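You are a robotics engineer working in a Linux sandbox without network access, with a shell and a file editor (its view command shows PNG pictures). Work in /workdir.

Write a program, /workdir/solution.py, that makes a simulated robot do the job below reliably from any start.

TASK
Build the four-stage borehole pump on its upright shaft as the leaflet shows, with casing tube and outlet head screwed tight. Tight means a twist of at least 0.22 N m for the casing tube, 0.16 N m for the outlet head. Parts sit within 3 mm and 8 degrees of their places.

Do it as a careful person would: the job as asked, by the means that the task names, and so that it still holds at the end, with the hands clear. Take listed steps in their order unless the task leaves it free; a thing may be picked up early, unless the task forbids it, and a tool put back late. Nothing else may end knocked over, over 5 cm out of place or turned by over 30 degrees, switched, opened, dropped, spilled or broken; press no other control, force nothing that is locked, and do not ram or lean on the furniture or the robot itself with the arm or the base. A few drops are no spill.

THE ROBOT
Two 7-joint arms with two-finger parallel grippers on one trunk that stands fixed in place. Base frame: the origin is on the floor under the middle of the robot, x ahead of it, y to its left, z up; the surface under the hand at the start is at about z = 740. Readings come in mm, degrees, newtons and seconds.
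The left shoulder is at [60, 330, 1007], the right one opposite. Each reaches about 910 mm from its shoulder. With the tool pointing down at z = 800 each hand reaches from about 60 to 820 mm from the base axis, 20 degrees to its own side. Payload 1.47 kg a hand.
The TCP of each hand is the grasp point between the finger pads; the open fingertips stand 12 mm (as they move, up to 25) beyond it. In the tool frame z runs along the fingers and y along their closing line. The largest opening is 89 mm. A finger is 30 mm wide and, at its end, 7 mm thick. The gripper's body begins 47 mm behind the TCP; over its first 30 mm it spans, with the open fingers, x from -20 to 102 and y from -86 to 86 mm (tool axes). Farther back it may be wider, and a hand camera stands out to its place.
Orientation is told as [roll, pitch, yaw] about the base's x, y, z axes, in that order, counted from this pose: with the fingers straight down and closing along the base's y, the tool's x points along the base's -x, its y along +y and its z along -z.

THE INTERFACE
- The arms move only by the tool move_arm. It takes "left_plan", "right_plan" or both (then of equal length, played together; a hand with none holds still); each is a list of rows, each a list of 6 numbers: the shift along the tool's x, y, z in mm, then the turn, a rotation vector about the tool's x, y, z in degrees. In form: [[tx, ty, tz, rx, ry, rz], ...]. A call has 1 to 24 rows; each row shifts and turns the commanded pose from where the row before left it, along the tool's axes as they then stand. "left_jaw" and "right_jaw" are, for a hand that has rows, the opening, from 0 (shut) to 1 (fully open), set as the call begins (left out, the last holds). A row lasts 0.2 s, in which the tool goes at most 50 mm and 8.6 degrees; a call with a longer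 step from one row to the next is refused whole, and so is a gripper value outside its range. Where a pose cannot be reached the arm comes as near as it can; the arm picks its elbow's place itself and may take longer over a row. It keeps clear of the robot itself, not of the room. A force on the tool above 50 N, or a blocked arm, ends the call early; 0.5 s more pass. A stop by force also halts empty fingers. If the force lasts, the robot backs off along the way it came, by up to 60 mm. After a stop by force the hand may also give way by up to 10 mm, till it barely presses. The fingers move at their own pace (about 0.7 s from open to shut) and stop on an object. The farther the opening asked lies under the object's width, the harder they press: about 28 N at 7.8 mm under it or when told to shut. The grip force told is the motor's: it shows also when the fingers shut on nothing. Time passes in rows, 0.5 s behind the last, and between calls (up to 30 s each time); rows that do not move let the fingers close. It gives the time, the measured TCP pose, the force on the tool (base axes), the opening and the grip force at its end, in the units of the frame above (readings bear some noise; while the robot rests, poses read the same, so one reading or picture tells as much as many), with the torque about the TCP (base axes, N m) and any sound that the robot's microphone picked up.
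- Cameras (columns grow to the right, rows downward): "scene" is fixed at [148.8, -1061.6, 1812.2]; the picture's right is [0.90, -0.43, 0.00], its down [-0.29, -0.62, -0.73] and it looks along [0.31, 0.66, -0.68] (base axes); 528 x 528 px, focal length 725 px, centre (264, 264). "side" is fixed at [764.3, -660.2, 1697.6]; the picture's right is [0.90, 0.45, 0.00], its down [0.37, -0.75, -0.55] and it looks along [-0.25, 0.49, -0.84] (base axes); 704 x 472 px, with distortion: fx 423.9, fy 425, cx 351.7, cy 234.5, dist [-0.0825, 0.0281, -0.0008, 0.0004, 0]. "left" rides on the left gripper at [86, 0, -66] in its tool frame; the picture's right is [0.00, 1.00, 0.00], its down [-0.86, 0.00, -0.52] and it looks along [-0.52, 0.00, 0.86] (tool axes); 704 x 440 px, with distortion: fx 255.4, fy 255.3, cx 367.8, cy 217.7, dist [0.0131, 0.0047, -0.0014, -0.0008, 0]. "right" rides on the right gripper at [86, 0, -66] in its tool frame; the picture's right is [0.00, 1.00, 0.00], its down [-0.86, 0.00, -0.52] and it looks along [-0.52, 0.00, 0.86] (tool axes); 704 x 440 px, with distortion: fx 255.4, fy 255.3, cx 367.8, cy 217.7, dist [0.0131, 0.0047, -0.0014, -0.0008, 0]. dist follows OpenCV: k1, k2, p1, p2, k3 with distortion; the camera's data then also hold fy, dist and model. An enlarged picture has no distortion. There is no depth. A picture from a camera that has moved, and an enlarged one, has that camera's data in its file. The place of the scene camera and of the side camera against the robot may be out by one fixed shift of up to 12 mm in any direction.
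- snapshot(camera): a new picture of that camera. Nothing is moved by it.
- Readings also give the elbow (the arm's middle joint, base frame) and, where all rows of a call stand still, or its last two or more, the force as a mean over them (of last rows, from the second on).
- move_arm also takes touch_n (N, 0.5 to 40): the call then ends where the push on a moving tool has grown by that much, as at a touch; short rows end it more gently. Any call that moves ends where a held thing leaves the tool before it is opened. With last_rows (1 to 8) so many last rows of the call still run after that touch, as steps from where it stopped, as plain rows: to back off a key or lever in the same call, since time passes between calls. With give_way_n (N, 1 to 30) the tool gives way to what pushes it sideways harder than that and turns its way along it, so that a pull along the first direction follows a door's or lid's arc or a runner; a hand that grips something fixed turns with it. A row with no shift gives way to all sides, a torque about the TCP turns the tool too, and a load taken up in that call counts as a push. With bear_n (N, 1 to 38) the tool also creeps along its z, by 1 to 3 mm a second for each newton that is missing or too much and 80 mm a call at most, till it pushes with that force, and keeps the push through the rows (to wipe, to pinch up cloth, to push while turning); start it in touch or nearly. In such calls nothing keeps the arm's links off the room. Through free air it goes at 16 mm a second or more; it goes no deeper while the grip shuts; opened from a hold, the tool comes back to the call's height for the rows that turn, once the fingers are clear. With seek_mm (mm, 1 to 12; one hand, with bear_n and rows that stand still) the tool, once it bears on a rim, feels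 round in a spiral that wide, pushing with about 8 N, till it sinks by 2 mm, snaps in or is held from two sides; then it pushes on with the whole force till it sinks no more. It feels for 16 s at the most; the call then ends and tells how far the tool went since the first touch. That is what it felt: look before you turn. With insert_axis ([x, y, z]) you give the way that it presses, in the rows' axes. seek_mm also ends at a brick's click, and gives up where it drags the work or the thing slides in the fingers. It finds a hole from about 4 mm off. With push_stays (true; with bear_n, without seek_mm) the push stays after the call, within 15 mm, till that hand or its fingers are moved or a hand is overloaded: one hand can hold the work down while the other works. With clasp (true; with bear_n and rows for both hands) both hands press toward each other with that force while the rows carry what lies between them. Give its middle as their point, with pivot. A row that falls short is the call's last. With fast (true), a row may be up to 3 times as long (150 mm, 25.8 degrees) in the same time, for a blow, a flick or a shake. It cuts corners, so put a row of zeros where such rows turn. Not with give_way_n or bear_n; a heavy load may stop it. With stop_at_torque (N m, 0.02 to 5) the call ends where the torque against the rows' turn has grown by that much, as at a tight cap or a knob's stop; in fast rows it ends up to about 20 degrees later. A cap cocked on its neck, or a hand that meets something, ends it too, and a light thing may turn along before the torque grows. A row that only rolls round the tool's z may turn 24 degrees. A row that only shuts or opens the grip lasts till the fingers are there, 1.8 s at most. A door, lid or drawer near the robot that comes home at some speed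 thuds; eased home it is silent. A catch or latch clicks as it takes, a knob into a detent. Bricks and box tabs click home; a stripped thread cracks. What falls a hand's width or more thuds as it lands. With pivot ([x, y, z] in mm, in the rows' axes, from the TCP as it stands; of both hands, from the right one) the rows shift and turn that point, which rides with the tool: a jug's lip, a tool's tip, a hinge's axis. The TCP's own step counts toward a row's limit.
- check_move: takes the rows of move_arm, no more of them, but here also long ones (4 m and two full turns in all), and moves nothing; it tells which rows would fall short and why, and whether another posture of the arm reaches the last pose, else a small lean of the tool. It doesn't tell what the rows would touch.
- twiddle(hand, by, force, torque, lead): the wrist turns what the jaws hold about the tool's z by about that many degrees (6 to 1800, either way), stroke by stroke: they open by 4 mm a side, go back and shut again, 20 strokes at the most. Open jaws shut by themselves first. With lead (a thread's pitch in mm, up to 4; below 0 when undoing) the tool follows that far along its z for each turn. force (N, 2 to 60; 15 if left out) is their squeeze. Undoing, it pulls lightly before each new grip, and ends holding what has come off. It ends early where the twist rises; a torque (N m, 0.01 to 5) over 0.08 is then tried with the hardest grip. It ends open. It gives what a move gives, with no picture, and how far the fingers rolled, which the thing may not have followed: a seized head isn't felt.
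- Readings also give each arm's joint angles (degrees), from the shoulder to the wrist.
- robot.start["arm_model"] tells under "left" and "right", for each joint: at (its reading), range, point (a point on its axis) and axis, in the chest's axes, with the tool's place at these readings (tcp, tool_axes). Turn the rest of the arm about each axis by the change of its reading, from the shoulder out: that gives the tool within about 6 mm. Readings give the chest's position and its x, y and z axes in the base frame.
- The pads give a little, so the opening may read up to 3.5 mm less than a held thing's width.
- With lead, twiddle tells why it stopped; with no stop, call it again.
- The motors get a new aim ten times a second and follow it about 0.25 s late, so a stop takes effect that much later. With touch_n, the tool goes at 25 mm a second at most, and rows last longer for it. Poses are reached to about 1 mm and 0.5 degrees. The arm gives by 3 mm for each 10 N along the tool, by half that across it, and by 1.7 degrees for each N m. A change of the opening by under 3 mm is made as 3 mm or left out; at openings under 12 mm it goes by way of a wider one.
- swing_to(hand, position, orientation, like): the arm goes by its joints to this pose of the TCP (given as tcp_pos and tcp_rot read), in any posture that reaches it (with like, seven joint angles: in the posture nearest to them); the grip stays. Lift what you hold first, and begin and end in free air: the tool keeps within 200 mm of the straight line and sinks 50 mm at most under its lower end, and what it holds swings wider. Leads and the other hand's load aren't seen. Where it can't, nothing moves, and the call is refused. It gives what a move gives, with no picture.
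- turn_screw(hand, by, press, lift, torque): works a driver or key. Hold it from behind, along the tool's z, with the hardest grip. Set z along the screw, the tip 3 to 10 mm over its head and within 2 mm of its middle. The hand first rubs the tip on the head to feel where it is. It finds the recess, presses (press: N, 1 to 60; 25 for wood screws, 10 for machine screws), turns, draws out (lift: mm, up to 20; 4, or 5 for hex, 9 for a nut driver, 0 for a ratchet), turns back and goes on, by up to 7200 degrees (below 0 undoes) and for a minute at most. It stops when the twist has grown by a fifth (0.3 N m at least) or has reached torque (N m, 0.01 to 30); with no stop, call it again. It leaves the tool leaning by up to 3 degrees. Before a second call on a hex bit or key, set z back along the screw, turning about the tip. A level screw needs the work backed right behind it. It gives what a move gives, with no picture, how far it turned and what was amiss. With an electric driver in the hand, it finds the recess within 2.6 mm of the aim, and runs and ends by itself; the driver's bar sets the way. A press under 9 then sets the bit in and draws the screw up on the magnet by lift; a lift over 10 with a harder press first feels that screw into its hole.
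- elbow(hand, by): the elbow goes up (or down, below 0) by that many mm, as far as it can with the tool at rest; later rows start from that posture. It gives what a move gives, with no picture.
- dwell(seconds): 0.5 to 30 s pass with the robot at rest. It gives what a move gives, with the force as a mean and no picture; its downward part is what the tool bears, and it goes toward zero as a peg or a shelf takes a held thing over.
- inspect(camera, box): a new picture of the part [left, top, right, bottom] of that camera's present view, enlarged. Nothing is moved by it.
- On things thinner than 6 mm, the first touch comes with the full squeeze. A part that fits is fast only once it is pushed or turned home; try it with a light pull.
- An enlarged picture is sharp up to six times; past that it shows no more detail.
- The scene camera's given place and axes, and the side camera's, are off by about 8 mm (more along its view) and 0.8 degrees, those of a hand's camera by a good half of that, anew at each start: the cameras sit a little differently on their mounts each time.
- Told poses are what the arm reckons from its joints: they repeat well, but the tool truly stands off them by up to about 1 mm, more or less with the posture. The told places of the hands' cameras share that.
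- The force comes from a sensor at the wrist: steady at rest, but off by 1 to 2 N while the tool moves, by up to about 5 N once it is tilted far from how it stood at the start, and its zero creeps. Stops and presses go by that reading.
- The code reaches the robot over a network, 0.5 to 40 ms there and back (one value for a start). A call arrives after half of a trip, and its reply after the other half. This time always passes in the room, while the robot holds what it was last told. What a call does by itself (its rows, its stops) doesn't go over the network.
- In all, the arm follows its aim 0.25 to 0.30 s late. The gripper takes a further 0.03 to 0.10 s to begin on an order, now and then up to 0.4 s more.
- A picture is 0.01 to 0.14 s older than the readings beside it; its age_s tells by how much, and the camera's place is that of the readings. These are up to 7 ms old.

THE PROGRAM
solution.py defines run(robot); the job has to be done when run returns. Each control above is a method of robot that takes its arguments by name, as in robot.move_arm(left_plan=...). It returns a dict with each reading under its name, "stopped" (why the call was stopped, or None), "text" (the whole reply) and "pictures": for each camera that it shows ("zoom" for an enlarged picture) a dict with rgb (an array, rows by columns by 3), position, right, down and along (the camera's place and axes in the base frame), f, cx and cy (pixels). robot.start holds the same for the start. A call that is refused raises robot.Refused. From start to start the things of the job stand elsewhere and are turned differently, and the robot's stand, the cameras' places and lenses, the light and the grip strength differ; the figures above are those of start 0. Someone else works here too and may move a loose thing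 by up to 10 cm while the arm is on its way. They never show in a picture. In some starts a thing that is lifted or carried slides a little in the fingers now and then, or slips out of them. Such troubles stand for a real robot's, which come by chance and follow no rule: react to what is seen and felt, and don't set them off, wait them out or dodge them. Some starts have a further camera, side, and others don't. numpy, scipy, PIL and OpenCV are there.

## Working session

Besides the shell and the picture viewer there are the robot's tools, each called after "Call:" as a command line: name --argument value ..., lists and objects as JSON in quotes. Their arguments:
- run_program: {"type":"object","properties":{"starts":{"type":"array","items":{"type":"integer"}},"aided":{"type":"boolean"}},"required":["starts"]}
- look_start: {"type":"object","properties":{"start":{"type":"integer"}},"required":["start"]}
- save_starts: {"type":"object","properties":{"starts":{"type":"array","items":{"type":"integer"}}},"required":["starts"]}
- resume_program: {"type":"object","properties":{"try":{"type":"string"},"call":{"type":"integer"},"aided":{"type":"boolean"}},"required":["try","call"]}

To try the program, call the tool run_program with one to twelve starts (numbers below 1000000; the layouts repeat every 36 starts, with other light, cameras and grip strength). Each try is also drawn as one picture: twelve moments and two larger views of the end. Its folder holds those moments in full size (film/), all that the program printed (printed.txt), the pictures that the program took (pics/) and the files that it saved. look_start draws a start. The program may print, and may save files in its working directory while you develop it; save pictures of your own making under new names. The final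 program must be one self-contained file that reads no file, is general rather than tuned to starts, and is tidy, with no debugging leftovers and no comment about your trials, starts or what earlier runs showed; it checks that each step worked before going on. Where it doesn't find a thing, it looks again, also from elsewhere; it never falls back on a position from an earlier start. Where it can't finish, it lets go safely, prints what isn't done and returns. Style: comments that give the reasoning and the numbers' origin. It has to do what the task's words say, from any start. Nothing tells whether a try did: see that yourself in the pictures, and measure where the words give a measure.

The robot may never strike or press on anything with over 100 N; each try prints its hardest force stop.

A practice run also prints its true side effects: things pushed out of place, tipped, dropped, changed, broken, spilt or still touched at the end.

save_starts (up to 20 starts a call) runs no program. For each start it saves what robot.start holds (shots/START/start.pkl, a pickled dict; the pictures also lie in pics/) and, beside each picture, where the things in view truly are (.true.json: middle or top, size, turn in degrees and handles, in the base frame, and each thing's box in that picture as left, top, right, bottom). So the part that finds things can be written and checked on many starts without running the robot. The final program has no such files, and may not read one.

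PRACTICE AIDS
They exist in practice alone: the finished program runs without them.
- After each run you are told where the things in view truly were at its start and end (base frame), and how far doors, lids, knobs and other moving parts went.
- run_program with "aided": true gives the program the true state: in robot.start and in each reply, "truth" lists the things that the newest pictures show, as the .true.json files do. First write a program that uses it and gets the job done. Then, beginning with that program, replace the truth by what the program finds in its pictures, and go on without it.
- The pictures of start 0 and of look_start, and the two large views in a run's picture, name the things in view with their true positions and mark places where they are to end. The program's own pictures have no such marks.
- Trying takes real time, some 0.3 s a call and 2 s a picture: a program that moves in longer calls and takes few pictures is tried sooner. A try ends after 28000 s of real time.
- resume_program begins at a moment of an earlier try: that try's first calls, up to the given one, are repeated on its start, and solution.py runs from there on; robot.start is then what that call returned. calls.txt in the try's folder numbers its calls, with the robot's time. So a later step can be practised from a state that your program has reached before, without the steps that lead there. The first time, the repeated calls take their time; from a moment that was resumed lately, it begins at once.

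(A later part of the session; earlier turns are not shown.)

```bash
cd /workdir; cat src/10_basics.py src/12_parts.py src/15_view.py src/17_fit.py
```

```text
"""Builds the four-stage borehole pump.

The hands' cameras are calibrated on the grain of the bench, which is then mapped. Each part is
picked up with leaning fingers, so that the hand's camera looks straight down on it; the part and
the shaft are measured from one pose, and the part is taken down till it touches at the height
that it should have. The casing tube is first stood on end. Tube and head are screwed down from
above to a torque. After any setback the hands are cleared, the bench is mapped anew and the step
is tried again.

Lengths are in mm and angles in degrees; places are in the robot's base frame.
"""
import itertools
from collections import Counter
from dataclasses import dataclass, field, replace
from functools import cached_property

import cv2
import numpy as np
from scipy.ndimage import maximum_filter
from scipy.optimize import least_squares
from scipy.spatial.distance import cdist
from scipy.spatial.transform import Rotation

BENCH = 740.0       # height of the bench top, from the task
UP = np.array([0.0, 0.0, 1.0])


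class Setback(Exception):
    """A step has gone wrong, but may work when tried again."""


# dev{
LOG = open("log.txt", "w")
def note(*words):
    print(*[np.round(w * 1.0, 2).tolist() if isinstance(w, (np.ndarray, float)) else w for w in words], file=LOG, flush=True)
def note_move(what, hand, reply, *more):
    g = lambda k: np.array(reply[hand.name + "_" + k], float)
    why = reply["stopped"] or ""
    why = "TOUCH" if "changed by as much as was asked" in why else why[:400]
    note("  " + what, hand.name, getattr(hand.robot, "n", ""), reply["t"], *more, "tcp", g("tcp_pos"), "err", g("tcp_pos") - hand.aim[0], "j", np.round(g("joint angles")).astype(int).tolist(), "F", g("contact_force"), "w", float(g("grip_width")), why, "")
    heard = [l for l in reply["text"].split("\n") if "sound" in l or "hear" in l or "thud" in l]
    if heard or why not in ("", "TOUCH"): note("  EVENT", reply["t"], g("tcp_pos"), why[:150], heard)
# }dev
# ------------------------------------------------------------------ geometry

def unit(vector):
    return vector / np.linalg.norm(vector, axis=-1, keepdims=True)


def wrap(angle, period=360.0):
    return (angle + period / 2) % period - period / 2


def level(heading):
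    """Horizontal unit vector at this angle from the base's x axis."""
    a = np.radians(heading)
    return np.stack([np.cos(a), np.sin(a), np.zeros_like(a)], -1)


def bearing(vector):
    return np.degrees(np.arctan2(vector[..., 1], vector[..., 0]))


def turn(rotation_vector):
    """Rotation matrix of a rotation vector in degrees."""
    return Rotation.from_rotvec(np.asarray(rotation_vector, float), degrees=True).as_matrix()


def turn_of(matrix):
    return Rotation.from_matrix(matrix).as_rotvec(degrees=True)


def attitude(heading, lean):
    """Tool axes (as columns) with level closing line and the fingers leaning from straight
    down towards the heading. The hand's camera is then on the heading's side, on top."""
    ahead, t = level(heading), np.radians(np.asarray(lean, float))[..., None]
    x, z = ahead * np.cos(t) + UP * np.sin(t), ahead * np.sin(t) - UP * np.cos(t)
    return np.stack([x, np.cross(z, x), z], -1)


def at_height(point, z):
    return np.array([point[0], point[1], z], float)


# --------------------------------------------------------------------- parts

# Colours as ranges of lightness, red over green and blue over green, against the wood's.
WOOD = (-1.0, 0.35), (-0.13, 0.13), (-0.13, 0.15)
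BLUE = (-0.6, 0.6), (-1.2, -0.25), (0.25, 1.0)
RED = (-0.7, 0.5), (0.2, 1.3), (-0.3, 0.3)
GREEN = (-0.5, 0.6), (-1.6, -0.35), (-0.7, -0.05)
BRASS = (-0.7, 0.9), (-0.2, 0.35), (-1.0, -0.07)
WHITE = (0.25, 1.2), (-0.25, 0.05), (-0.06, 0.25)
IVORY = (0.25, 1.2), (-0.25, 0.05), (-0.2, 0.25)
GREY = (-0.1, 0.9), (-0.25, 0.05), (0.0, 0.25)
BLACK = (-1.8, -0.1), (-0.25, 0.0), (0.04, 0.25)
GLOSSY_BLACK = (-1.8, 0.2), (-0.25, 0.05), (0.0, 0.25)
SHADE = (-2.5, 0.1), (-0.25, 0.3), (-0.7, 0.25)
SLATE = (-0.7, 0.4), (-0.5, -0.1), (0.1, 0.4)
STEEL = (0.15, 1.5), (-0.3, 0.0), (0.0, 0.3)
THIN_STEEL = (-0.3, 1.5), (-0.3, 0.02), (0.02, 0.3)


@dataclass(frozen=True, eq=False)
class Kind:
    """A kind of round part. Measures are in mm, from pictures; heights count from its foot."""
    name: str
    profile: tuple      # corners (radius, height) of the convex shape that wraps it, from its foot up
    rings: tuple        # round edges (radius, height) that show from above, the clearest first
    bands: tuple        # (radius, height, colour) of places that tell it from the other kinds
    width: float = 0    # across the wall by which it is held for fitting
    low: float = 0      # the lowest that a finger's corner then comes
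    side: tuple = ()    # its colour when it has fallen over
    underside: tuple = ()       # round edges that show when it stands on its head, if they are others

    @cached_property
    def radius(self):
        return max(radius for radius, _ in self.profile)

    @cached_property
    def height(self):
        return self.profile[-1][1]

    def core(self):
        """A height that it fills however it lies, so that all views agree on the colour there."""
        return 1.3 * min(self.radius, self.height / 2)

    def ends_alike(self):
        return len(self.profile) == 2

    def wall(self):
        """The heights between which it is widest."""
        return np.array([height for radius, height in self.profile if radius == self.radius])

    def reach(self, cosine):
        """How far it reaches from its middle in a direction at this cosine to its axis."""
        sine = np.sqrt(max(1 - cosine ** 2, 0))
        return max(radius * sine + (height - self.height / 2) * cosine for radius, height in self.profile)

    def toppled(self, heading):
        """Its axis when it has fallen over: it then lies on the last stretch of its profile."""
        wider, higher = np.subtract(self.profile[-1], self.profile[-2])
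        return unit(higher * level(heading) + wider * UP)


STRAINER = Kind("strainer ring", ((29.5, 0), (29.5, 26)), ((28.2, 26), (29.6, 26)),
                ((28.85, 26, THIN_STEEL), (18, 0, SHADE)), 59, 15, STEEL)
SPACER = Kind("thrust spacer", ((8.3, 0), (8.3, 12)), ((6.2, 11.5), (8.3, 11.5)),
              ((7.3, 11.5, BRASS), (2, 6, SHADE)), 16.5, 2.5, BRASS)
CUP = Kind("stage cup", ((22, 0), (27, 3), (27, 15.5)), ((24.1, 15), (27, 15), (9.5, 3)),
           ((25.5, 15, GLOSSY_BLACK),), 54, 4.5, BLACK, ((27, 12.2), (23.8, 12.2), (22, 15), (11.7, 15)))
IMPELLER = Kind("stage impeller", ((5.6, 0), (21.5, 0), (21.5, 8), (8.2, 21)), ((21.5, 7.7), (12, 8), (5.4, 21)),
                ((15, 8, WHITE), (19.5, 8, WHITE)), 16.5, 11, IVORY)
DIFFUSER = Kind("stage diffuser", ((22, 0), (27, 3), (27, 11.5)), ((24, 11.3), (27, 11.3), (8.9, 3.8)),
                ((25.5, 11.3, BLUE),), 54, 4, BLUE, ((27, 8), (23.7, 8), (21.9, 11), (10.8, 11), (9, 8)))
SLEEVE = Kind("bearing sleeve", ((8.1, 0), (8.1, 11)), ((6, 11), (8.1, 11)),
              ((7, 11, WHITE), (2, 6, SHADE)), 16, 2.5, WHITE)
SPIDER = Kind("bearing spider", ((22, 0), (27, 3), (27, 18.5)), ((24, 18.5), (27, 18.5), (12.5, 14), (8.6, 14)),
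              ((25.5, 18.5, RED),), 54, 5, RED, ((27, 15), (23.7, 15), (21, 17.5), (12.5, 16)))
SEAT = Kind("valve seat", ((22, 0), (27, 3), (27, 12.5)), ((23.8, 12.5), (27, 12.5), (19, 10.5), (11.8, 7.5)),
            ((25.5, 12.5, GREY), (15, 9, GREY)), 54, 4, STEEL,
            ((27, 9.5), (23.8, 9.5), (21.9, 12.5), (13.6, 12.5), (11.8, 9.5)))
POPPET = Kind("poppet", ((10.5, 0), (17.5, 7), (17.5, 8.5), (6, 21)), ((17.5, 8.5), (5.1, 21)),
              ((12, 8.5, GREEN),), 12, 12, GREEN)
HEAD = Kind("outlet head", ((26.2, 0), (29.8, 7), (29.8, 17), (21, 43)), ((12.8, 43), (20, 43), (24.3, 21), (29.8, 17)),
            ((20, 43, BRASS), (5, 40, SHADE)), 42, 27, BRASS, ((19.7, 42.5), (26.1, 42.5), (29.6, 35), (13.1, 22)))
TUBE = Kind("casing tube", ((30, 0), (30, 138)), ((28.5, 138), (30, 138)), ((29.2, 138, THIN_STEEL),), 59.5, 108, STEEL)
BASE = Kind("pump base", ((62, 0), (62, 60)), ((24, 60), (26.5, 60)), ((15, 48, BRASS), (50, 8, SLATE)))

LOOSE_KINDS = TUBE, HEAD, STRAINER, SPIDER, DIFFUSER, SEAT, CUP, IMPELLER, POPPET, SPACER, SLEEVE  # dev

# The shaft is a hexagon with a tapered tip; the impellers' bores are hexagons, too.
SHAFT_TOP, SHAFT_RADIUS = 157.0, 6.0
TIP_APOTHEM, BORE_APOTHEM = 2.65, 5.35
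PLATE_WIDTH, PLATE_HEIGHT = 120.0, 5.0

# The leaflet's steps, with the height above the bench at which each part's foot comes to rest.
# Tube and head rest on their threads there, and go 4 mm lower as they are screwed down.
STEPS = [(STRAINER, 22.0), (SPACER, 48.0),
         *((kind, first + 22 * stage) for stage in range(4)
           for kind, first in ((CUP, 57.2), (IMPELLER, 60.0), (DIFFUSER, 69.8))),
         (SLEEVE, 147.4), (SPIDER, 144.5), (SEAT, 160.3), (POPPET, 164.0), (TUBE, 51.6), (HEAD, 178.6)]
LEAFLET_WIDTH, LEAFLET_HEIGHT, LEAFLET_LEAN = 420.0, 270.0, 30.0
TIGHT = {TUBE: 0.22, HEAD: 0.16}              # N m, from the task
THREAD_LEAD, THREAD_TRAVEL = 1.5, 4.3


@dataclass(eq=False)
class Thing:
    """A part on the bench."""
    kind: Kind
    foot: np.ndarray                          # the point under its middle
    axis: np.ndarray = field(default_factory=UP.copy)     # the way that its own top faces
    score: float = 1.0
    sure: bool = False                        # whether it is known which end of the axis is the top

    def upright(self):
        return self.axis[2] > 0.9

    def lies(self):
        return abs(self.axis[2]) < 0.9

    def middle(self):
        return self.foot + self.kind.reach(-self.axis[2]) * UP

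    def top(self):
        return self.middle()[2] + self.kind.reach(self.axis[2]) - BENCH

    def length(self):
        """As seen from above, along the way that its axis heads."""
        return 2 * max(self.kind.reach(sign * np.hypot(*self.axis[:2])) for sign in (1, -1))

    def extent(self):
        return max(self.kind.radius, self.length() / 2)

    def rings(self):
        return self.kind.rings if self.upright() or not self.kind.underside else self.kind.underside

    def focus(self):
        """The point at which a picture of it is aimed."""
        return self.middle() if self.lies() else self.foot + self.rings()[0][1] * UP


# ------------------------------------------------------------------ pictures

class View:
    """An enlarged, and so undistorted, picture with its camera.

    `mount` corrects the camera's told place (mm) and axes (degrees). `wood` is the bench's
    colour to this camera: colours are judged against it, which takes out light and colour cast."""

    def __init__(self, picture, mount, wood):
        self.rgb = picture["rgb"]
        self.tone = np.log((self.rgb + 10.0) / (wood + 10.0)).astype(np.float32)
        self.size = np.array(self.rgb.shape[1::-1])
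        self.told_place = np.array(picture["position"], float)
        axes = np.array([picture["right"], picture["down"], picture["along"]], float).T
        self.told_axes = Rotation.from_matrix(axes).as_matrix()
        # The told centre counts from the corner of a pixel, array indices from its middle.
        self.lens = np.array([[picture["f"], 0, picture["cx"] - 0.5],
                              [0, picture["f"], picture["cy"] - 0.5], [0, 0, 1]])
        self.slopes = edge_tensor(self.tone)
        self.correct(mount)

    def correct(self, mount):
        self.place = self.told_place + self.told_axes @ mount[:3]
        self.axes = self.told_axes @ turn(mount[3:6])

    def project(self, points):
        local = (np.asarray(points, float) - self.place) @ self.axes @ self.lens.T
        return local[..., :2] / np.maximum(local[..., 2:], 1e-3)

    def on_plane(self, pixels, z):
        rays = np.c_[pixels, np.ones(len(pixels))] @ np.linalg.inv(self.lens).T @ self.axes.T
        return self.place + rays * ((z - self.place[2]) / rays[:, 2:])

    def shows(self, points, margin=2):
        pixels = self.project(points)
        return ((pixels > margin) & (pixels < self.size - 1 - margin)).all(-1)

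    def pixel_size(self, point):
        """Millimetres to a pixel at that point."""
        return (point - self.place) @ self.axes[:, 2] / self.lens[0, 0]

    def plan(self, corner, shape, z, scale=1.0):
        """The level plane at height z redrawn as a map (columns along x, rows along y, `scale`
        mm to a pixel), and the part of that map which the picture covers."""
        steps = np.column_stack([[scale, 0, 0], [0, scale, 0], at_height(corner, z) - self.place])
        matrix, flags = self.lens @ self.axes.T @ steps, cv2.INTER_LINEAR | cv2.WARP_INVERSE_MAP
        shrink = scale * self.lens[0, 0] / (self.place[2] - z)
        tone = cv2.GaussianBlur(self.tone, (0, 0), shrink / 2.5) if shrink > 1.5 else self.tone
        size = (int(shape[0]), int(shape[1]))
        seen = cv2.warpPerspective(np.full(tone.shape[:2], 255, np.uint8), matrix, size, flags=flags)
        return cv2.warpPerspective(tone, matrix, size, flags=flags, borderMode=cv2.BORDER_REPLICATE), seen == 255


def edge_tensor(tone):
    """For each pixel the squared slope of the colours: as a vector at twice the slope's angle,
    so that dark-to-light and light-to-dark edges are alike, and as its whole size."""
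    # The wood's grain and shadows are mostly in lightness, so changes of hue weigh more.
    smooth = cv2.GaussianBlur(colour(tone) * np.float32([1.5, 2, 2]), (0, 0), 0.8)
    dx, dy = (cv2.Sobel(smooth, cv2.CV_32F, *order, scale=1 / 8) for order in ((1, 0), (0, 1)))
    xx, yy, xy = (cv2.transform(product, np.ones((1, 3))) for product in (dx * dx, dy * dy, dx * dy))
    return cv2.GaussianBlur(np.dstack([xx - yy, 2 * xy, xx + yy]), (0, 0), 0.6)


def sample(image, pixels):
    """Bilinear values of an image at an array of pixels."""
    flat = pixels.reshape(-1, pixels.shape[-2], 2).astype(np.float32)
    values = cv2.remap(image, flat, None, cv2.INTER_LINEAR, borderMode=cv2.BORDER_REPLICATE)
    return values.reshape(pixels.shape[:-1] + image.shape[2:])


def colour(tone):
    """Lightness, red over green and blue over green of a tone, all as logarithms against wood."""
    return np.stack([tone.mean(-1), tone[..., 0] - tone[..., 1], tone[..., 2] - tone[..., 1]], -1)


def is_wood(tone):
    return (np.abs(colour(cv2.GaussianBlur(tone, (0, 0), 1.5))) < [0.5, 0.1, 0.14]).all(-1)


# --------------------------------------------------------------- calibration

# Corners of what is mapped: the bench within reach, and the robot's own dark stand, which is
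# level with the bench and so near to it that a part can roll across.
FIELD = np.array([[-130.0, -700.0], [960.0, 620.0]])
STAND_WIDTH = 930.0
BENCH_FRONT = 250.0     # the bench's front edge is no farther ahead than this


def match_grain(views, search):
    """Pixels that show the same speck of wood in two views, as (view, view, pixels, pixels)."""
    half, scale = 12, 0.8                     # patches of 20 mm
    reach = half + int(search / scale)
    maps, pairs = [], []
    for view in views:
        tone, seen = view.plan(FIELD[0], (FIELD[1] - FIELD[0]) / scale, BENCH, scale)
        grain = cv2.GaussianBlur(tone.mean(2), (0, 0), 1) - cv2.GaussianBlur(tone.mean(2), (0, 0), 5)
        bare = cv2.erode((is_wood(tone) & seen).astype(np.uint8), np.ones((2 * half + 7,) * 2), borderValue=0)
        bare[:reach] = bare[-reach:] = bare[:, :reach] = bare[:, -reach:] = 0
        maps.append((grain, bare))
    for a, b in itertools.combinations(range(len(views)), 2):
        specks = cv2.goodFeaturesToTrack(maps[a][0], 60, 0.05, half, mask=maps[a][1] & maps[b][1], blockSize=9)
        found = []
        for x, y in np.reshape([] if specks is None else specks, (-1, 2)).astype(int):
            likeness = cv2.matchTemplate(maps[b][0][y - reach:y + reach + 1, x - reach:x + reach + 1],
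                                         maps[a][0][y - half:y + half + 1, x - half:x + half + 1],
                                         cv2.TM_CCOEFF_NORMED)
            _, best, _, (u, v) = cv2.minMaxLoc(likeness)
            if best > 0.8 and 0 < min(u, v) and max(u, v) < len(likeness) - 1:
                offset = summit(likeness[v - 1:v + 2, u - 1:u + 2])
                if np.abs(offset).max() < 1:
                    found.append([[x, y], np.array([x + u, y + v]) + half - reach + offset])
        if len(found) > 3:
            points = np.insert(FIELD[0] + scale * np.array(found), 2, BENCH, -1)
            pairs.append((views[a], views[b], views[a].project(points[:, 0]), views[b].project(points[:, 1])))
    return pairs


def summit(w):
    """Where the paraboloid through 3 by 3 values has its top, from their middle."""
    twist = (w[2, 2] + w[0, 0] - w[0, 2] - w[2, 0]) / 4
    bend = np.array([[w[1, 2] + w[1, 0] - 2 * w[1, 1], twist], [twist, w[2, 1] + w[0, 1] - 2 * w[1, 1]]])
    return -np.linalg.pinv(bend) @ [w[1, 2] - w[1, 0], w[2, 1] - w[0, 1]] / 2


def find_mount(views):
    """The camera's error on its mount: the one at which views from different headings and leans
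    agree on where the wood's specks are. The views are corrected by it. Also returns the median
    disagreement that is left, in mm."""
    def misses(mount):
        for view in views:
            view.correct(mount)
        apart = [(a.on_plane(in_a, BENCH) - b.on_plane(in_b, BENCH))[:, :2].ravel() for a, b, in_a, in_b in pairs]
        return np.concatenate(apart + [mount / [50, 50, 50, 5, 5, 5]])

    mount = np.zeros(6)
    for search in (20, 4):                    # the told mount can put a speck 15 mm off
        pairs = match_grain(views, search)
        mount = least_squares(misses, mount, loss="soft_l1", f_scale=0.3).x
    left = np.abs(misses(mount))
    return mount, np.median(left) if len(left) > 200 else np.inf


# ------------------------------------------------- fitting outlines to edges

FAINT_EDGE = 0.05       # slope of the log colours per pixel at which an edge counts half


def on_edges(view, points, onward, slopes, power=1.0):
    """How well curves lie on edges that run their way, per point. `onward` is each point moved
    a little along its curve. With power 1 any clear edge counts as 1, whatever its contrast;
    with a lower power strong edges count more, which makes the best place stand out sharper."""
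    pixels = view.project(points)
    dx, dy = np.moveaxis(unit(view.project(onward) - pixels + 1e-9), -1, 0)
    slope = sample(slopes, pixels)
    across = slope[..., 0] * (dy * dy - dx * dx) - slope[..., 1] * 2 * dx * dy
    inside = ((pixels > 1) & (pixels < view.size - 2)).all(-1)
    return inside * across / (slope[..., 2] + FAINT_EDGE ** 2) ** power


def fit(views, outline, start, reach, rounds=4):
    """The values at which outline(values, view) lies best on the views' edges, and a score of
    up to 1. It searches a grid within `reach` of the start (the first value is in mm), then
    ever finer ones; edges are widened to suit each grid, so that none falls between its points."""
    best, step = np.array(start, float), np.array(reach, float) / 3
    grid = np.array(list(itertools.product(*[range(-3, 4) if size else [0] for size in step])))
    for _ in range(rounds):
        values, total = best + grid * step, 0
        for view in views:
            points, onward = outline(values, view)
            blur = 0.4 * step[0] / view.pixel_size(points[len(grid) // 2].mean(0))
            slopes = cv2.GaussianBlur(view.slopes, (0, 0), blur) if blur > 0.5 else view.slopes
            total = total + on_edges(view, points, onward, slopes, 0.75).mean(-1)
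        best, step = values[np.argmax(total)], step / 3
    curves = [(view, *outline(best[None], view)) for view in views]
    # Several views may each show a piece of it, as long as they make up a whole.
    shown = max(sum(view.shows(points).mean() for view, points, _ in curves), 1)
    return best, sum(on_edges(*curve, curve[0].slopes).mean() for curve in curves) / shown


def circle(radius, height, count=48):
    return radius * level(np.arange(count) * 360 / count) + height * UP


def round_outline(rings):
    """Outline of level circles (radius, height) round an upright axis; values: its foot."""
    return arcs_outline(np.vstack([circle(radius, height) for radius, height in rings]))


def arcs_outline(shape):
    """The same for any points on such circles."""
    return lambda feet, view: (feet[:, None] + shape, feet[:, None] + shape @ turn(UP).T)


def held_outline(kind, across):
    """The arcs of a part that show between fingers which close along `across`."""
    shape = np.vstack([circle(radius, height, 96) for radius, height in kind.rings])
    return arcs_outline(shape[np.abs(shape @ across) < kind.width / 2 - 1])


def polygon_outline(sides, apothem):
    """Outline of a level regular polygon; values: its middle and the heading of one of its flats."""
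    along = np.tile(np.linspace(-0.8, 0.8, 9), sides)[:, None] * apothem * np.tan(np.pi / sides)

    def outline(values, view):
        normals = values[:, 3:] + np.repeat(np.arange(sides) * 360 / sides, 9)
        points = values[:, None, :3] + apothem * level(normals) + along * level(normals + 90)
        return points, points + 0.1 * level(normals + 90)
    return outline


def lying_outline(kind):
    """Outline of a part that has fallen over; values: the point under its middle, and its axis's heading."""
    rise, ends = kind.toppled(0.0)[2], kind.wall()
    face_up = rise < -0.5                     # it then shows whole circles, but not its top
    count = 0 if face_up else int(np.clip(16 * np.ptp(ends) / (np.pi * kind.radius), 3, 24))
    # Each point has a radius, a height, a share of the way round, and runs either round or along.
    arcs = [(*corner, share, 1) for corner in kind.profile[:-1 if face_up else None] for share in np.linspace(-0.95, 0.95, 16)]
    flanks = [(kind.radius, height, side, 0) for side in (-1, 1) for height in np.linspace(*ends, count + 2)[1:-1]]
    radii, heights, shares, on_arc = np.array(arcs + flanks).T[..., None]

    def outline(values, view):
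        middle = values[:, None, :3] + kind.reach(-rise) * UP
        axis, across = kind.toppled(values[:, 3:]), level(values[:, 3:] + 90)
        over = np.cross(axis, across)
        # Seen along the axis, the camera stands at this angle round the part, and sees this far round.
        aside, above = (np.sum((view.place - middle) * way, -1, keepdims=True) for way in (across, over))
        half = np.pi if face_up else np.arccos(np.minimum(kind.radius / np.hypot(above, aside), 1))

        def surface(heights, shares):
            angle = np.arctan2(above, aside) + half * shares
            return middle + axis * (heights - kind.height / 2) + radii * (across * np.cos(angle) + over * np.sin(angle))
        return surface(heights, shares), surface(heights + 0.1 * (1 - on_arc), shares + 0.01 * on_arc)
    return outline
```

```bash
cd /workdir; cat src/18_find.py src/20_chain.py src/25_room.py
```

```text
# -------------------------------------------------------------- finding things

def within(colours, ranges):
    return ((colours > np.array(ranges)[:, 0]) & (colours < np.array(ranges)[:, 1])).all(-1)


def colour_at(view, points):
    return np.median(colour(sample(view.tone, view.project(points)[None])[0]), 0)


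def ring_places(view, rings, floor):
    """Feet of whatever shows rings of the size of the clearest of these, at their height."""
    height = rings[0][1]
    covered = view.on_plane(np.array([[0, 0], [1, 0], [0, 1], [1, 1]]) * view.size, floor + height)[:, :2]
    low, high = np.maximum(covered.min(0), FIELD[0]), np.minimum(covered.max(0), FIELD[1])
    if (high - low).min() < 20:
        return []
    tone, seen = view.plan(low, high - low, floor + height)
    slopes = edge_tensor(tone)
    slopes *= (seen / (slopes[..., 2] + FAINT_EDGE ** 2))[..., None]
    y, x = np.mgrid[-32:33, -32:33]
    pattern = sum(np.exp(-2 * (np.hypot(x, y) - r) ** 2) / r for r, z in rings if abs(z - height) < 1)
    pattern, twice = pattern / pattern.sum(), 2 * np.arctan2(y, x)
    score = (cv2.filter2D(slopes[..., 0], -1, pattern * np.cos(twice))
             + cv2.filter2D(slopes[..., 1], -1, pattern * np.sin(twice)))
    rows, columns = np.nonzero((score > 0.4) & (score == maximum_filter(score, 15)))
    return [at_height(low + place, floor) for place in zip(columns, rows)]


def likeness(view, thing):
    """How well the view shows this part standing there: about 0.7 to 1 for the real one."""
    if not all(within(colour_at(view, thing.foot + circle(r, z)), ranges) for r, z, ranges in thing.kind.bands):
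        return 0.0
    return on_edges(view, *round_outline(thing.rings())(thing.foot[None], view), view.slopes).mean()


def confirm(views, thing):
    """Put the part at its best place near there, and score it by the two best views of the place:
    a ring at another height fits in one view only, and in the others something may hide the part."""
    views = [view for view in views if view.shows(thing.foot + circle(*thing.rings()[0], 8)).all()] or views
    thing.foot, _ = fit(views, round_outline(thing.rings()), thing.foot, (1.5, 1.5, 0), 1)
    thing.score = np.mean(sorted(likeness(view, thing) for view in views)[-2:])


def find_standing(views, kinds, floor=BENCH):
    """The parts that stand, upright or upside down, on the bench or the plate in these views."""
    sightings = []
    for kind, view in itertools.product(kinds, views):
        for rings, axis in ((kind.rings, UP), (kind.underside, -UP)):
            for foot in ring_places(view, rings, floor) if rings else ():
                thing, ground = Thing(kind, foot, axis), colour_at(view, foot + circle(kind.radius + 7, 0))
                # What is round it tells a part from a picture on the leaflet.
                if (kind is BASE or any(within(ground, tone) for tone in (WOOD, SLATE, BLACK))) and likeness(view, thing) > 0.5:
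                    confirm(views, thing)
                    sightings.append(thing)
    things = []
    # Large parts go first, since their hubs and holes can look like small parts.
    for sighting in sorted(sightings, key=lambda s: (s.kind.radius < 10, -s.score)):
        if sighting.score > 0.55 and all(
                np.linalg.norm(sighting.foot - other.foot) > sighting.kind.radius + other.kind.radius - 6
                for other in things if other.kind is not BASE):
            things.append(sighting)
    return things


def colour_map(views, ranges, z=BENCH):
    """On a map of the field with 2 mm cells, the share of the views that show this colour."""
    plans = [view.plan(FIELD[0], (FIELD[1] - FIELD[0]) / 2, z, 2.0) for view in views]
    votes = sum(within(colour(tone), ranges) & seen for tone, seen in plans)
    return votes / np.maximum(sum(seen for _, seen in plans), 1)


def patches(mask, fill, least):
    """The connected patches of such a map as lists of points, the largest first. Gaps under
    `fill` mm are closed, and what is narrower than `least` mm is left out."""
    mask = mask.astype(np.uint8)
    for operation, size in ((cv2.MORPH_CLOSE, fill), (cv2.MORPH_OPEN, least)):
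        mask = cv2.morphologyEx(mask, operation, cv2.getStructuringElement(cv2.MORPH_ELLIPSE, (int(size / 4) * 2 + 1,) * 2))
    count, labels = cv2.connectedComponents(mask)
    return sorted((FIELD[0] + 2.0 * np.argwhere(labels.T == label) for label in range(1, count)), key=len, reverse=True)


def find_leaflet(views, axis):
    """The middle of the leaflet's foot and the heading in which it leans away, or None. It stands
    behind the pump. On a map of the bench, its paper begins along its foot in every view."""
    paper = FIELD[0] + 2.0 * np.argwhere(colour_map(views, WHITE).T > 0.3)
    paper = paper[paper[:, 0] > axis[0]]

    def sharpest_start(heading):
        depths = np.sort(paper @ level(heading)[:2])
        lines = np.arange(axis[0], FIELD[1, 0], 1.0)
        before, at, behind = (np.searchsorted(depths, lines + offset) for offset in (-10, 0, 10))
        rise = behind - 2 * at + before
        return rise.max(), lines[rise.argmax()], heading
    cells, depth, heading = max(sharpest_start(heading) for heading in np.arange(-30.0, 30.0, 0.5))
    if 4 * cells < 10 * LEAFLET_WIDTH / 3:
        return None
    # The margin along the foot bears no print, and so shows the whole width.
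    along = paper[np.abs(paper @ level(heading)[:2] - depth - 6) < 4] @ level(heading + 90)[:2]
    middle = max(np.arange(-400.0, 400.0, 2), key=lambda middle: np.sum(np.abs(along - middle) < LEAFLET_WIDTH / 2))
    note("  leaflet", cells)
    return depth * level(heading) + middle * level(heading + 90) + BENCH * UP, heading


def find_plate(views, axis):
    """Blocks for the pump's square plate, which is turned as its four white bolts are."""
    ring = axis + circle(71, 8, 360)
    white = sum(within(colour(sample(view.tone, view.project(ring)[None])[0]), WHITE) * view.shows(ring) for view in views)
    diagonal = np.angle(white @ np.exp(4j * np.radians(np.arange(360))), deg=True) / 4
    return [block(axis, PLATE_HEIGHT, 0, PLATE_WIDTH, PLATE_WIDTH, diagonal + 45)] + [
        block(axis + 71 * level(diagonal + quarter), 9, 6) for quarter in (0, 90, 180, 270)]


def find_trays(views):
    """Blocks for red things that are much larger than the spider."""
    boxes = [cv2.minAreaRect(points.astype(np.float32))
             for points in patches(colour_map(views, RED, BENCH + 20) > 0.5, 20, 70)]
    return [block(middle, 35, 3, *size, heading) for middle, size, heading in boxes if middle[0] > BENCH_FRONT]


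def find_traces(views, kind, room):
    """Places on the bench or the plate that have this kind's colour and about its size, and are
    none of the things in the room. The sharpest come first: stains and shadows have soft edges."""
    (small, large), z = sorted((kind.radius, kind.height / 2)), BENCH + kind.core()
    mask = colour_map(views, kind.side, z) > 0.45
    mask[mask] = room.gaps(np.insert(FIELD[0] + 2.0 * np.argwhere(mask)[:, ::-1], 2, BENCH + 10, 1), 0) > 3
    traces = []
    for points in patches(mask, 6, small / 2):
        foot = at_height(points.mean(0), BENCH)
        if 0.2 * small < len(points) / large < 3 * large and (foot[0] > BENCH_FRONT or abs(foot[1]) < STAND_WIDTH / 2):
            disc = np.vstack([at_height(foot, z) + circle(radius, 0) for radius in np.linspace(2, large + 3, 12)])
            sharpness = np.median([np.sqrt(sample(view.slopes[..., 2], view.project(disc))).mean()
                                   for view in views if view.shows(at_height(foot, z))] or 0)
            traces.append((-sharpness, foot + PLATE_HEIGHT * UP * (room.gaps(foot + UP, 0) < 0)))
    note("  traces", kind.name, len(traces), *[np.r_[f, -100 * s] for s, f in sorted(traces, key=lambda trace: trace[0])[:8]])
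    return [foot for _, foot in sorted(traces, key=lambda trace: trace[0])[:20]]


def find_lying(views, kind, traces):
    """The likeliest fallen part of this kind at these places, or None."""
    things, reach = [], max(kind.radius / 2, 6)
    for foot in traces:
        showing = [view for view in views if view.shows(foot + circle(kind.radius, kind.radius, 8)).any()]
        rough, _ = max((fit(showing, lying_outline(kind), (*foot, heading), (reach, reach, 0, 15), 2)
                        for heading in range(0, 180 if kind.ends_alike() else 360, 30)), key=lambda result: result[1])
        thing = fit_lying(showing, kind, rough[:3], rough[3], reach / 3)
        # From a shadow, the fit can stray to another part of much the same shape.
        core = thing.foot + circle(kind.core() / 3, kind.core())
        tones = [colour_at(view, core) for view in showing if view.shows(core).all()]
        if kind is TUBE or tones and within(np.array(tones), kind.side).mean() > 0.3:
            things.append(thing)
    note("  lying", kind.name, *[np.r_[t.foot[:2], bearing(t.axis), t.score] for t in sorted(things, key=lambda t: -t.score)[:2]])
    return max((thing for thing in things if thing.score > 0.48), key=lambda thing: thing.score, default=None)


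def fit_lying(views, kind, foot, heading, reach):
    """A fallen part, within `reach` of there and turned so little that its outline stays as near."""
    swing = min(15, np.degrees(reach / np.hypot(kind.radius, kind.height / 2)))
    values, score = fit(views, lying_outline(kind), (*foot, heading), (reach, reach, 0, swing))
    return Thing(kind, values[:3], kind.toppled(values[3]), score, not kind.ends_alike())


# ---------------------------------------------------------------- kinematics

WRIST_TO_TCP = 247.0


class Chain:
    """One arm's kinematics, for many postures at once; used to choose postures and check room."""

    def __init__(self, model, chest, side):
        self.side = side                      # +1 for the left arm, -1 for the right one
        self.home = np.array(model["at"])
        self.limits = np.array(model["range"])
        self.points = np.array(model["point"]) + chest
        self.axes = unit(np.array(model["axis"]))
        self.tcp = np.array(model["tcp"]) + chest
        self.tool = Rotation.from_matrix(np.array(model["tool_axes"]).T).as_matrix()
        self.shoulder = self.points[0]

    def forward(self, joints):
        """TCP, tool axes, and each joint's point and axis, for rows of joint angles."""
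        n = len(joints)
        rot, shift = np.tile(np.eye(3), (n, 1, 1)), np.zeros((n, 3))
        points, axes = np.empty((n, 7, 3)), np.empty((n, 7, 3))
        for i in range(7):
            points[:, i], axes[:, i] = rot @ self.points[i] + shift, rot @ self.axes[i]
            rot = rot @ turn(np.outer(joints[:, i] - self.home[i], self.axes[i]))
            shift = points[:, i] - rot @ self.points[i]
        return rot @ self.tcp + shift, rot @ self.tool, points, axes

    def solve(self, tcp, tool, near=None):
        """Postures for rows of poses, and which of them are reached with room to spare.

        Of all postures that reach a pose, this takes the one with the elbow up and the wrist
        least twisted, or with `near` the one next to that posture."""
        tcp, tool = np.reshape(tcp, (-1, 3)), np.reshape(tool, (-1, 3, 3))
        if near is None:
            azimuth = bearing(tcp - WRIST_TO_TCP * tool[:, :, 2] - self.shoulder)
            twist = wrap(bearing(tool[:, :, 1]) + 90 - azimuth)
            joints = np.tile([0.0, 15, 0, 110, 0, 45, 0], (len(tcp), 1))
            joints[:, 0], joints[:, 6] = -self.side * azimuth, self.side * twist
            liked, weight = np.zeros(7), np.array([0, 0, 1, 0, 0.5, 0, 0.05])
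        else:
            joints = np.array(np.broadcast_to(near, (len(tcp), 7)), float)
            liked, weight = joints.copy(), np.full(7, 0.3)
        for step in range(40):
            p, rot, points, axes = self.forward(joints)
            # Lengths count in units of 200 mm, so that they weigh about as much as radians.
            miss = np.c_[(tcp - p) / 200, np.radians(turn_of(tool @ rot.transpose(0, 2, 1)))]
            jac = np.concatenate([np.cross(axes, p[:, None] - points) / 200, axes], 2)
            inverse = jac @ np.linalg.inv(jac.transpose(0, 2, 1) @ jac + 2e-3 * np.eye(6))
            pull = np.radians(liked - joints)[..., None] * weight[:, None] * (step < 30)
            move = (inverse @ (miss[..., None] - jac.transpose(0, 2, 1) @ pull) + pull)[..., 0]
            move /= np.maximum(1, np.abs(move).max(1, keepdims=True) / 0.3)
            joints = np.clip(joints + np.degrees(move), *self.limits.T)
        spare = np.minimum(joints - self.limits[:, 0], self.limits[:, 1] - joints).min(1)
        # The arm is fully stretched with joint 4 at 23 degrees.
        return joints, (np.abs(miss).max(1) < 0.005) & (spare > 10) & (joints[:, 3] > 40)


# ----------------------------------------------------------------- clearance

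FULL_OPENING = 88.8
FINGER_HALF_WIDTH = 15.0
BODY_RADIUS = 90.0      # of the arms and their pedestals, with the margin that the robot keeps from itself


def finger_reach(opening):
    """How far the fingertips stand beyond the TCP. The fingers ride on 55 mm links that are
    upright at 20 mm opening, which gives the stated 12 mm when open and 25 mm at most."""
    return 25 - 54.8 + np.sqrt(54.8 ** 2 - (opening / 2 - 10) ** 2)


def hand_balls(opening):
    """Balls (x, y, z, radius in the tool's frame) that wrap the hand; the fingers' come first."""
    tip, pad = finger_reach(opening), opening / 2
    finger = [(x, pad + 3.5, tip - 4, 4.5) for x in (-11, -4, 4, 11)]
    finger += [(x, pad + 6, tip - back, 7.5) for x in (-8, 8) for back in (14, 28)]
    link = [(0, pad + 12, tip - 46, 12), (0, 44 + opening / 3, -43 - opening / 4.5, 15)]
    body = [(0, y, -68, 23) for y in (-32, 0, 32)] + [(0, y, -100, 29) for y in (-24, 24)]
    body += [(20, y, -59, 15) for y in (-14, 0, 14)]                    # the palm's front edge
    body += [(0, 0, -135, 42), (0, 0, -185, 45), (0, 0, -240, 50)]
    body += [(-38, 0, -95, 27), (90, 0, -75, 20), (62, 0, -97, 12)]     # back box, camera, its stick
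    return np.array([(x, s * y, z, r) for x, y, z, r in finger + link for s in (1, -1)] + body)


FINGER_BALLS = 16


def block(foot, height, radius=0.0, length=0.0, width=0.0, heading=0.0):
    """An upright obstacle: a rectangle with `radius` added all round, or just a round post."""
    return np.array(foot[:2]), BENCH + height, radius, np.array([length, width]) / 2, turn(heading * UP)[:2, :2]


class Room:
    """What is in a hand's way: blocks, the leaning leaflet and the robot's own body."""

    def __init__(self, blocks, leaflet=None, body=()):
        self.blocks = blocks
        self.leaflet = leaflet                # middle of its foot, and the heading away from the robot
        self.body = body                      # middles of balls

    def gaps(self, centres, radii):
        """Each ball's distance from the nearest thing, the bench top aside."""
        gap = np.full(centres.shape[:-1], 500.0)
        for middle, top, radius, half, axes in self.blocks:
            beside = np.linalg.norm(np.maximum(np.abs((centres[..., :2] - middle) @ axes) - half, 0), axis=-1) - radius
            above = centres[..., 2] - top
            outside = np.hypot(np.maximum(beside, 0), np.maximum(above, 0))
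            gap = np.minimum(gap, outside + np.minimum(np.maximum(beside, above), 0))
        if len(self.body):
            gap = np.minimum(gap, cdist(centres.reshape(-1, 3), self.body).min(1).reshape(gap.shape) - BODY_RADIUS)
        if self.leaflet is not None:
            foot, heading = self.leaflet
            back, along = (centres - foot) @ level(heading), (centres - foot) @ level(heading + 90)
            up, lean = centres[..., 2] - BENCH, np.radians(LEAFLET_LEAN)
            faces = np.stack([up * np.sin(lean) - back * np.cos(lean),
                              np.abs(along) - LEAFLET_WIDTH / 2, up - LEAFLET_HEIGHT])
            gap = np.minimum(gap, faces.max(0))
        return gap - radii
```

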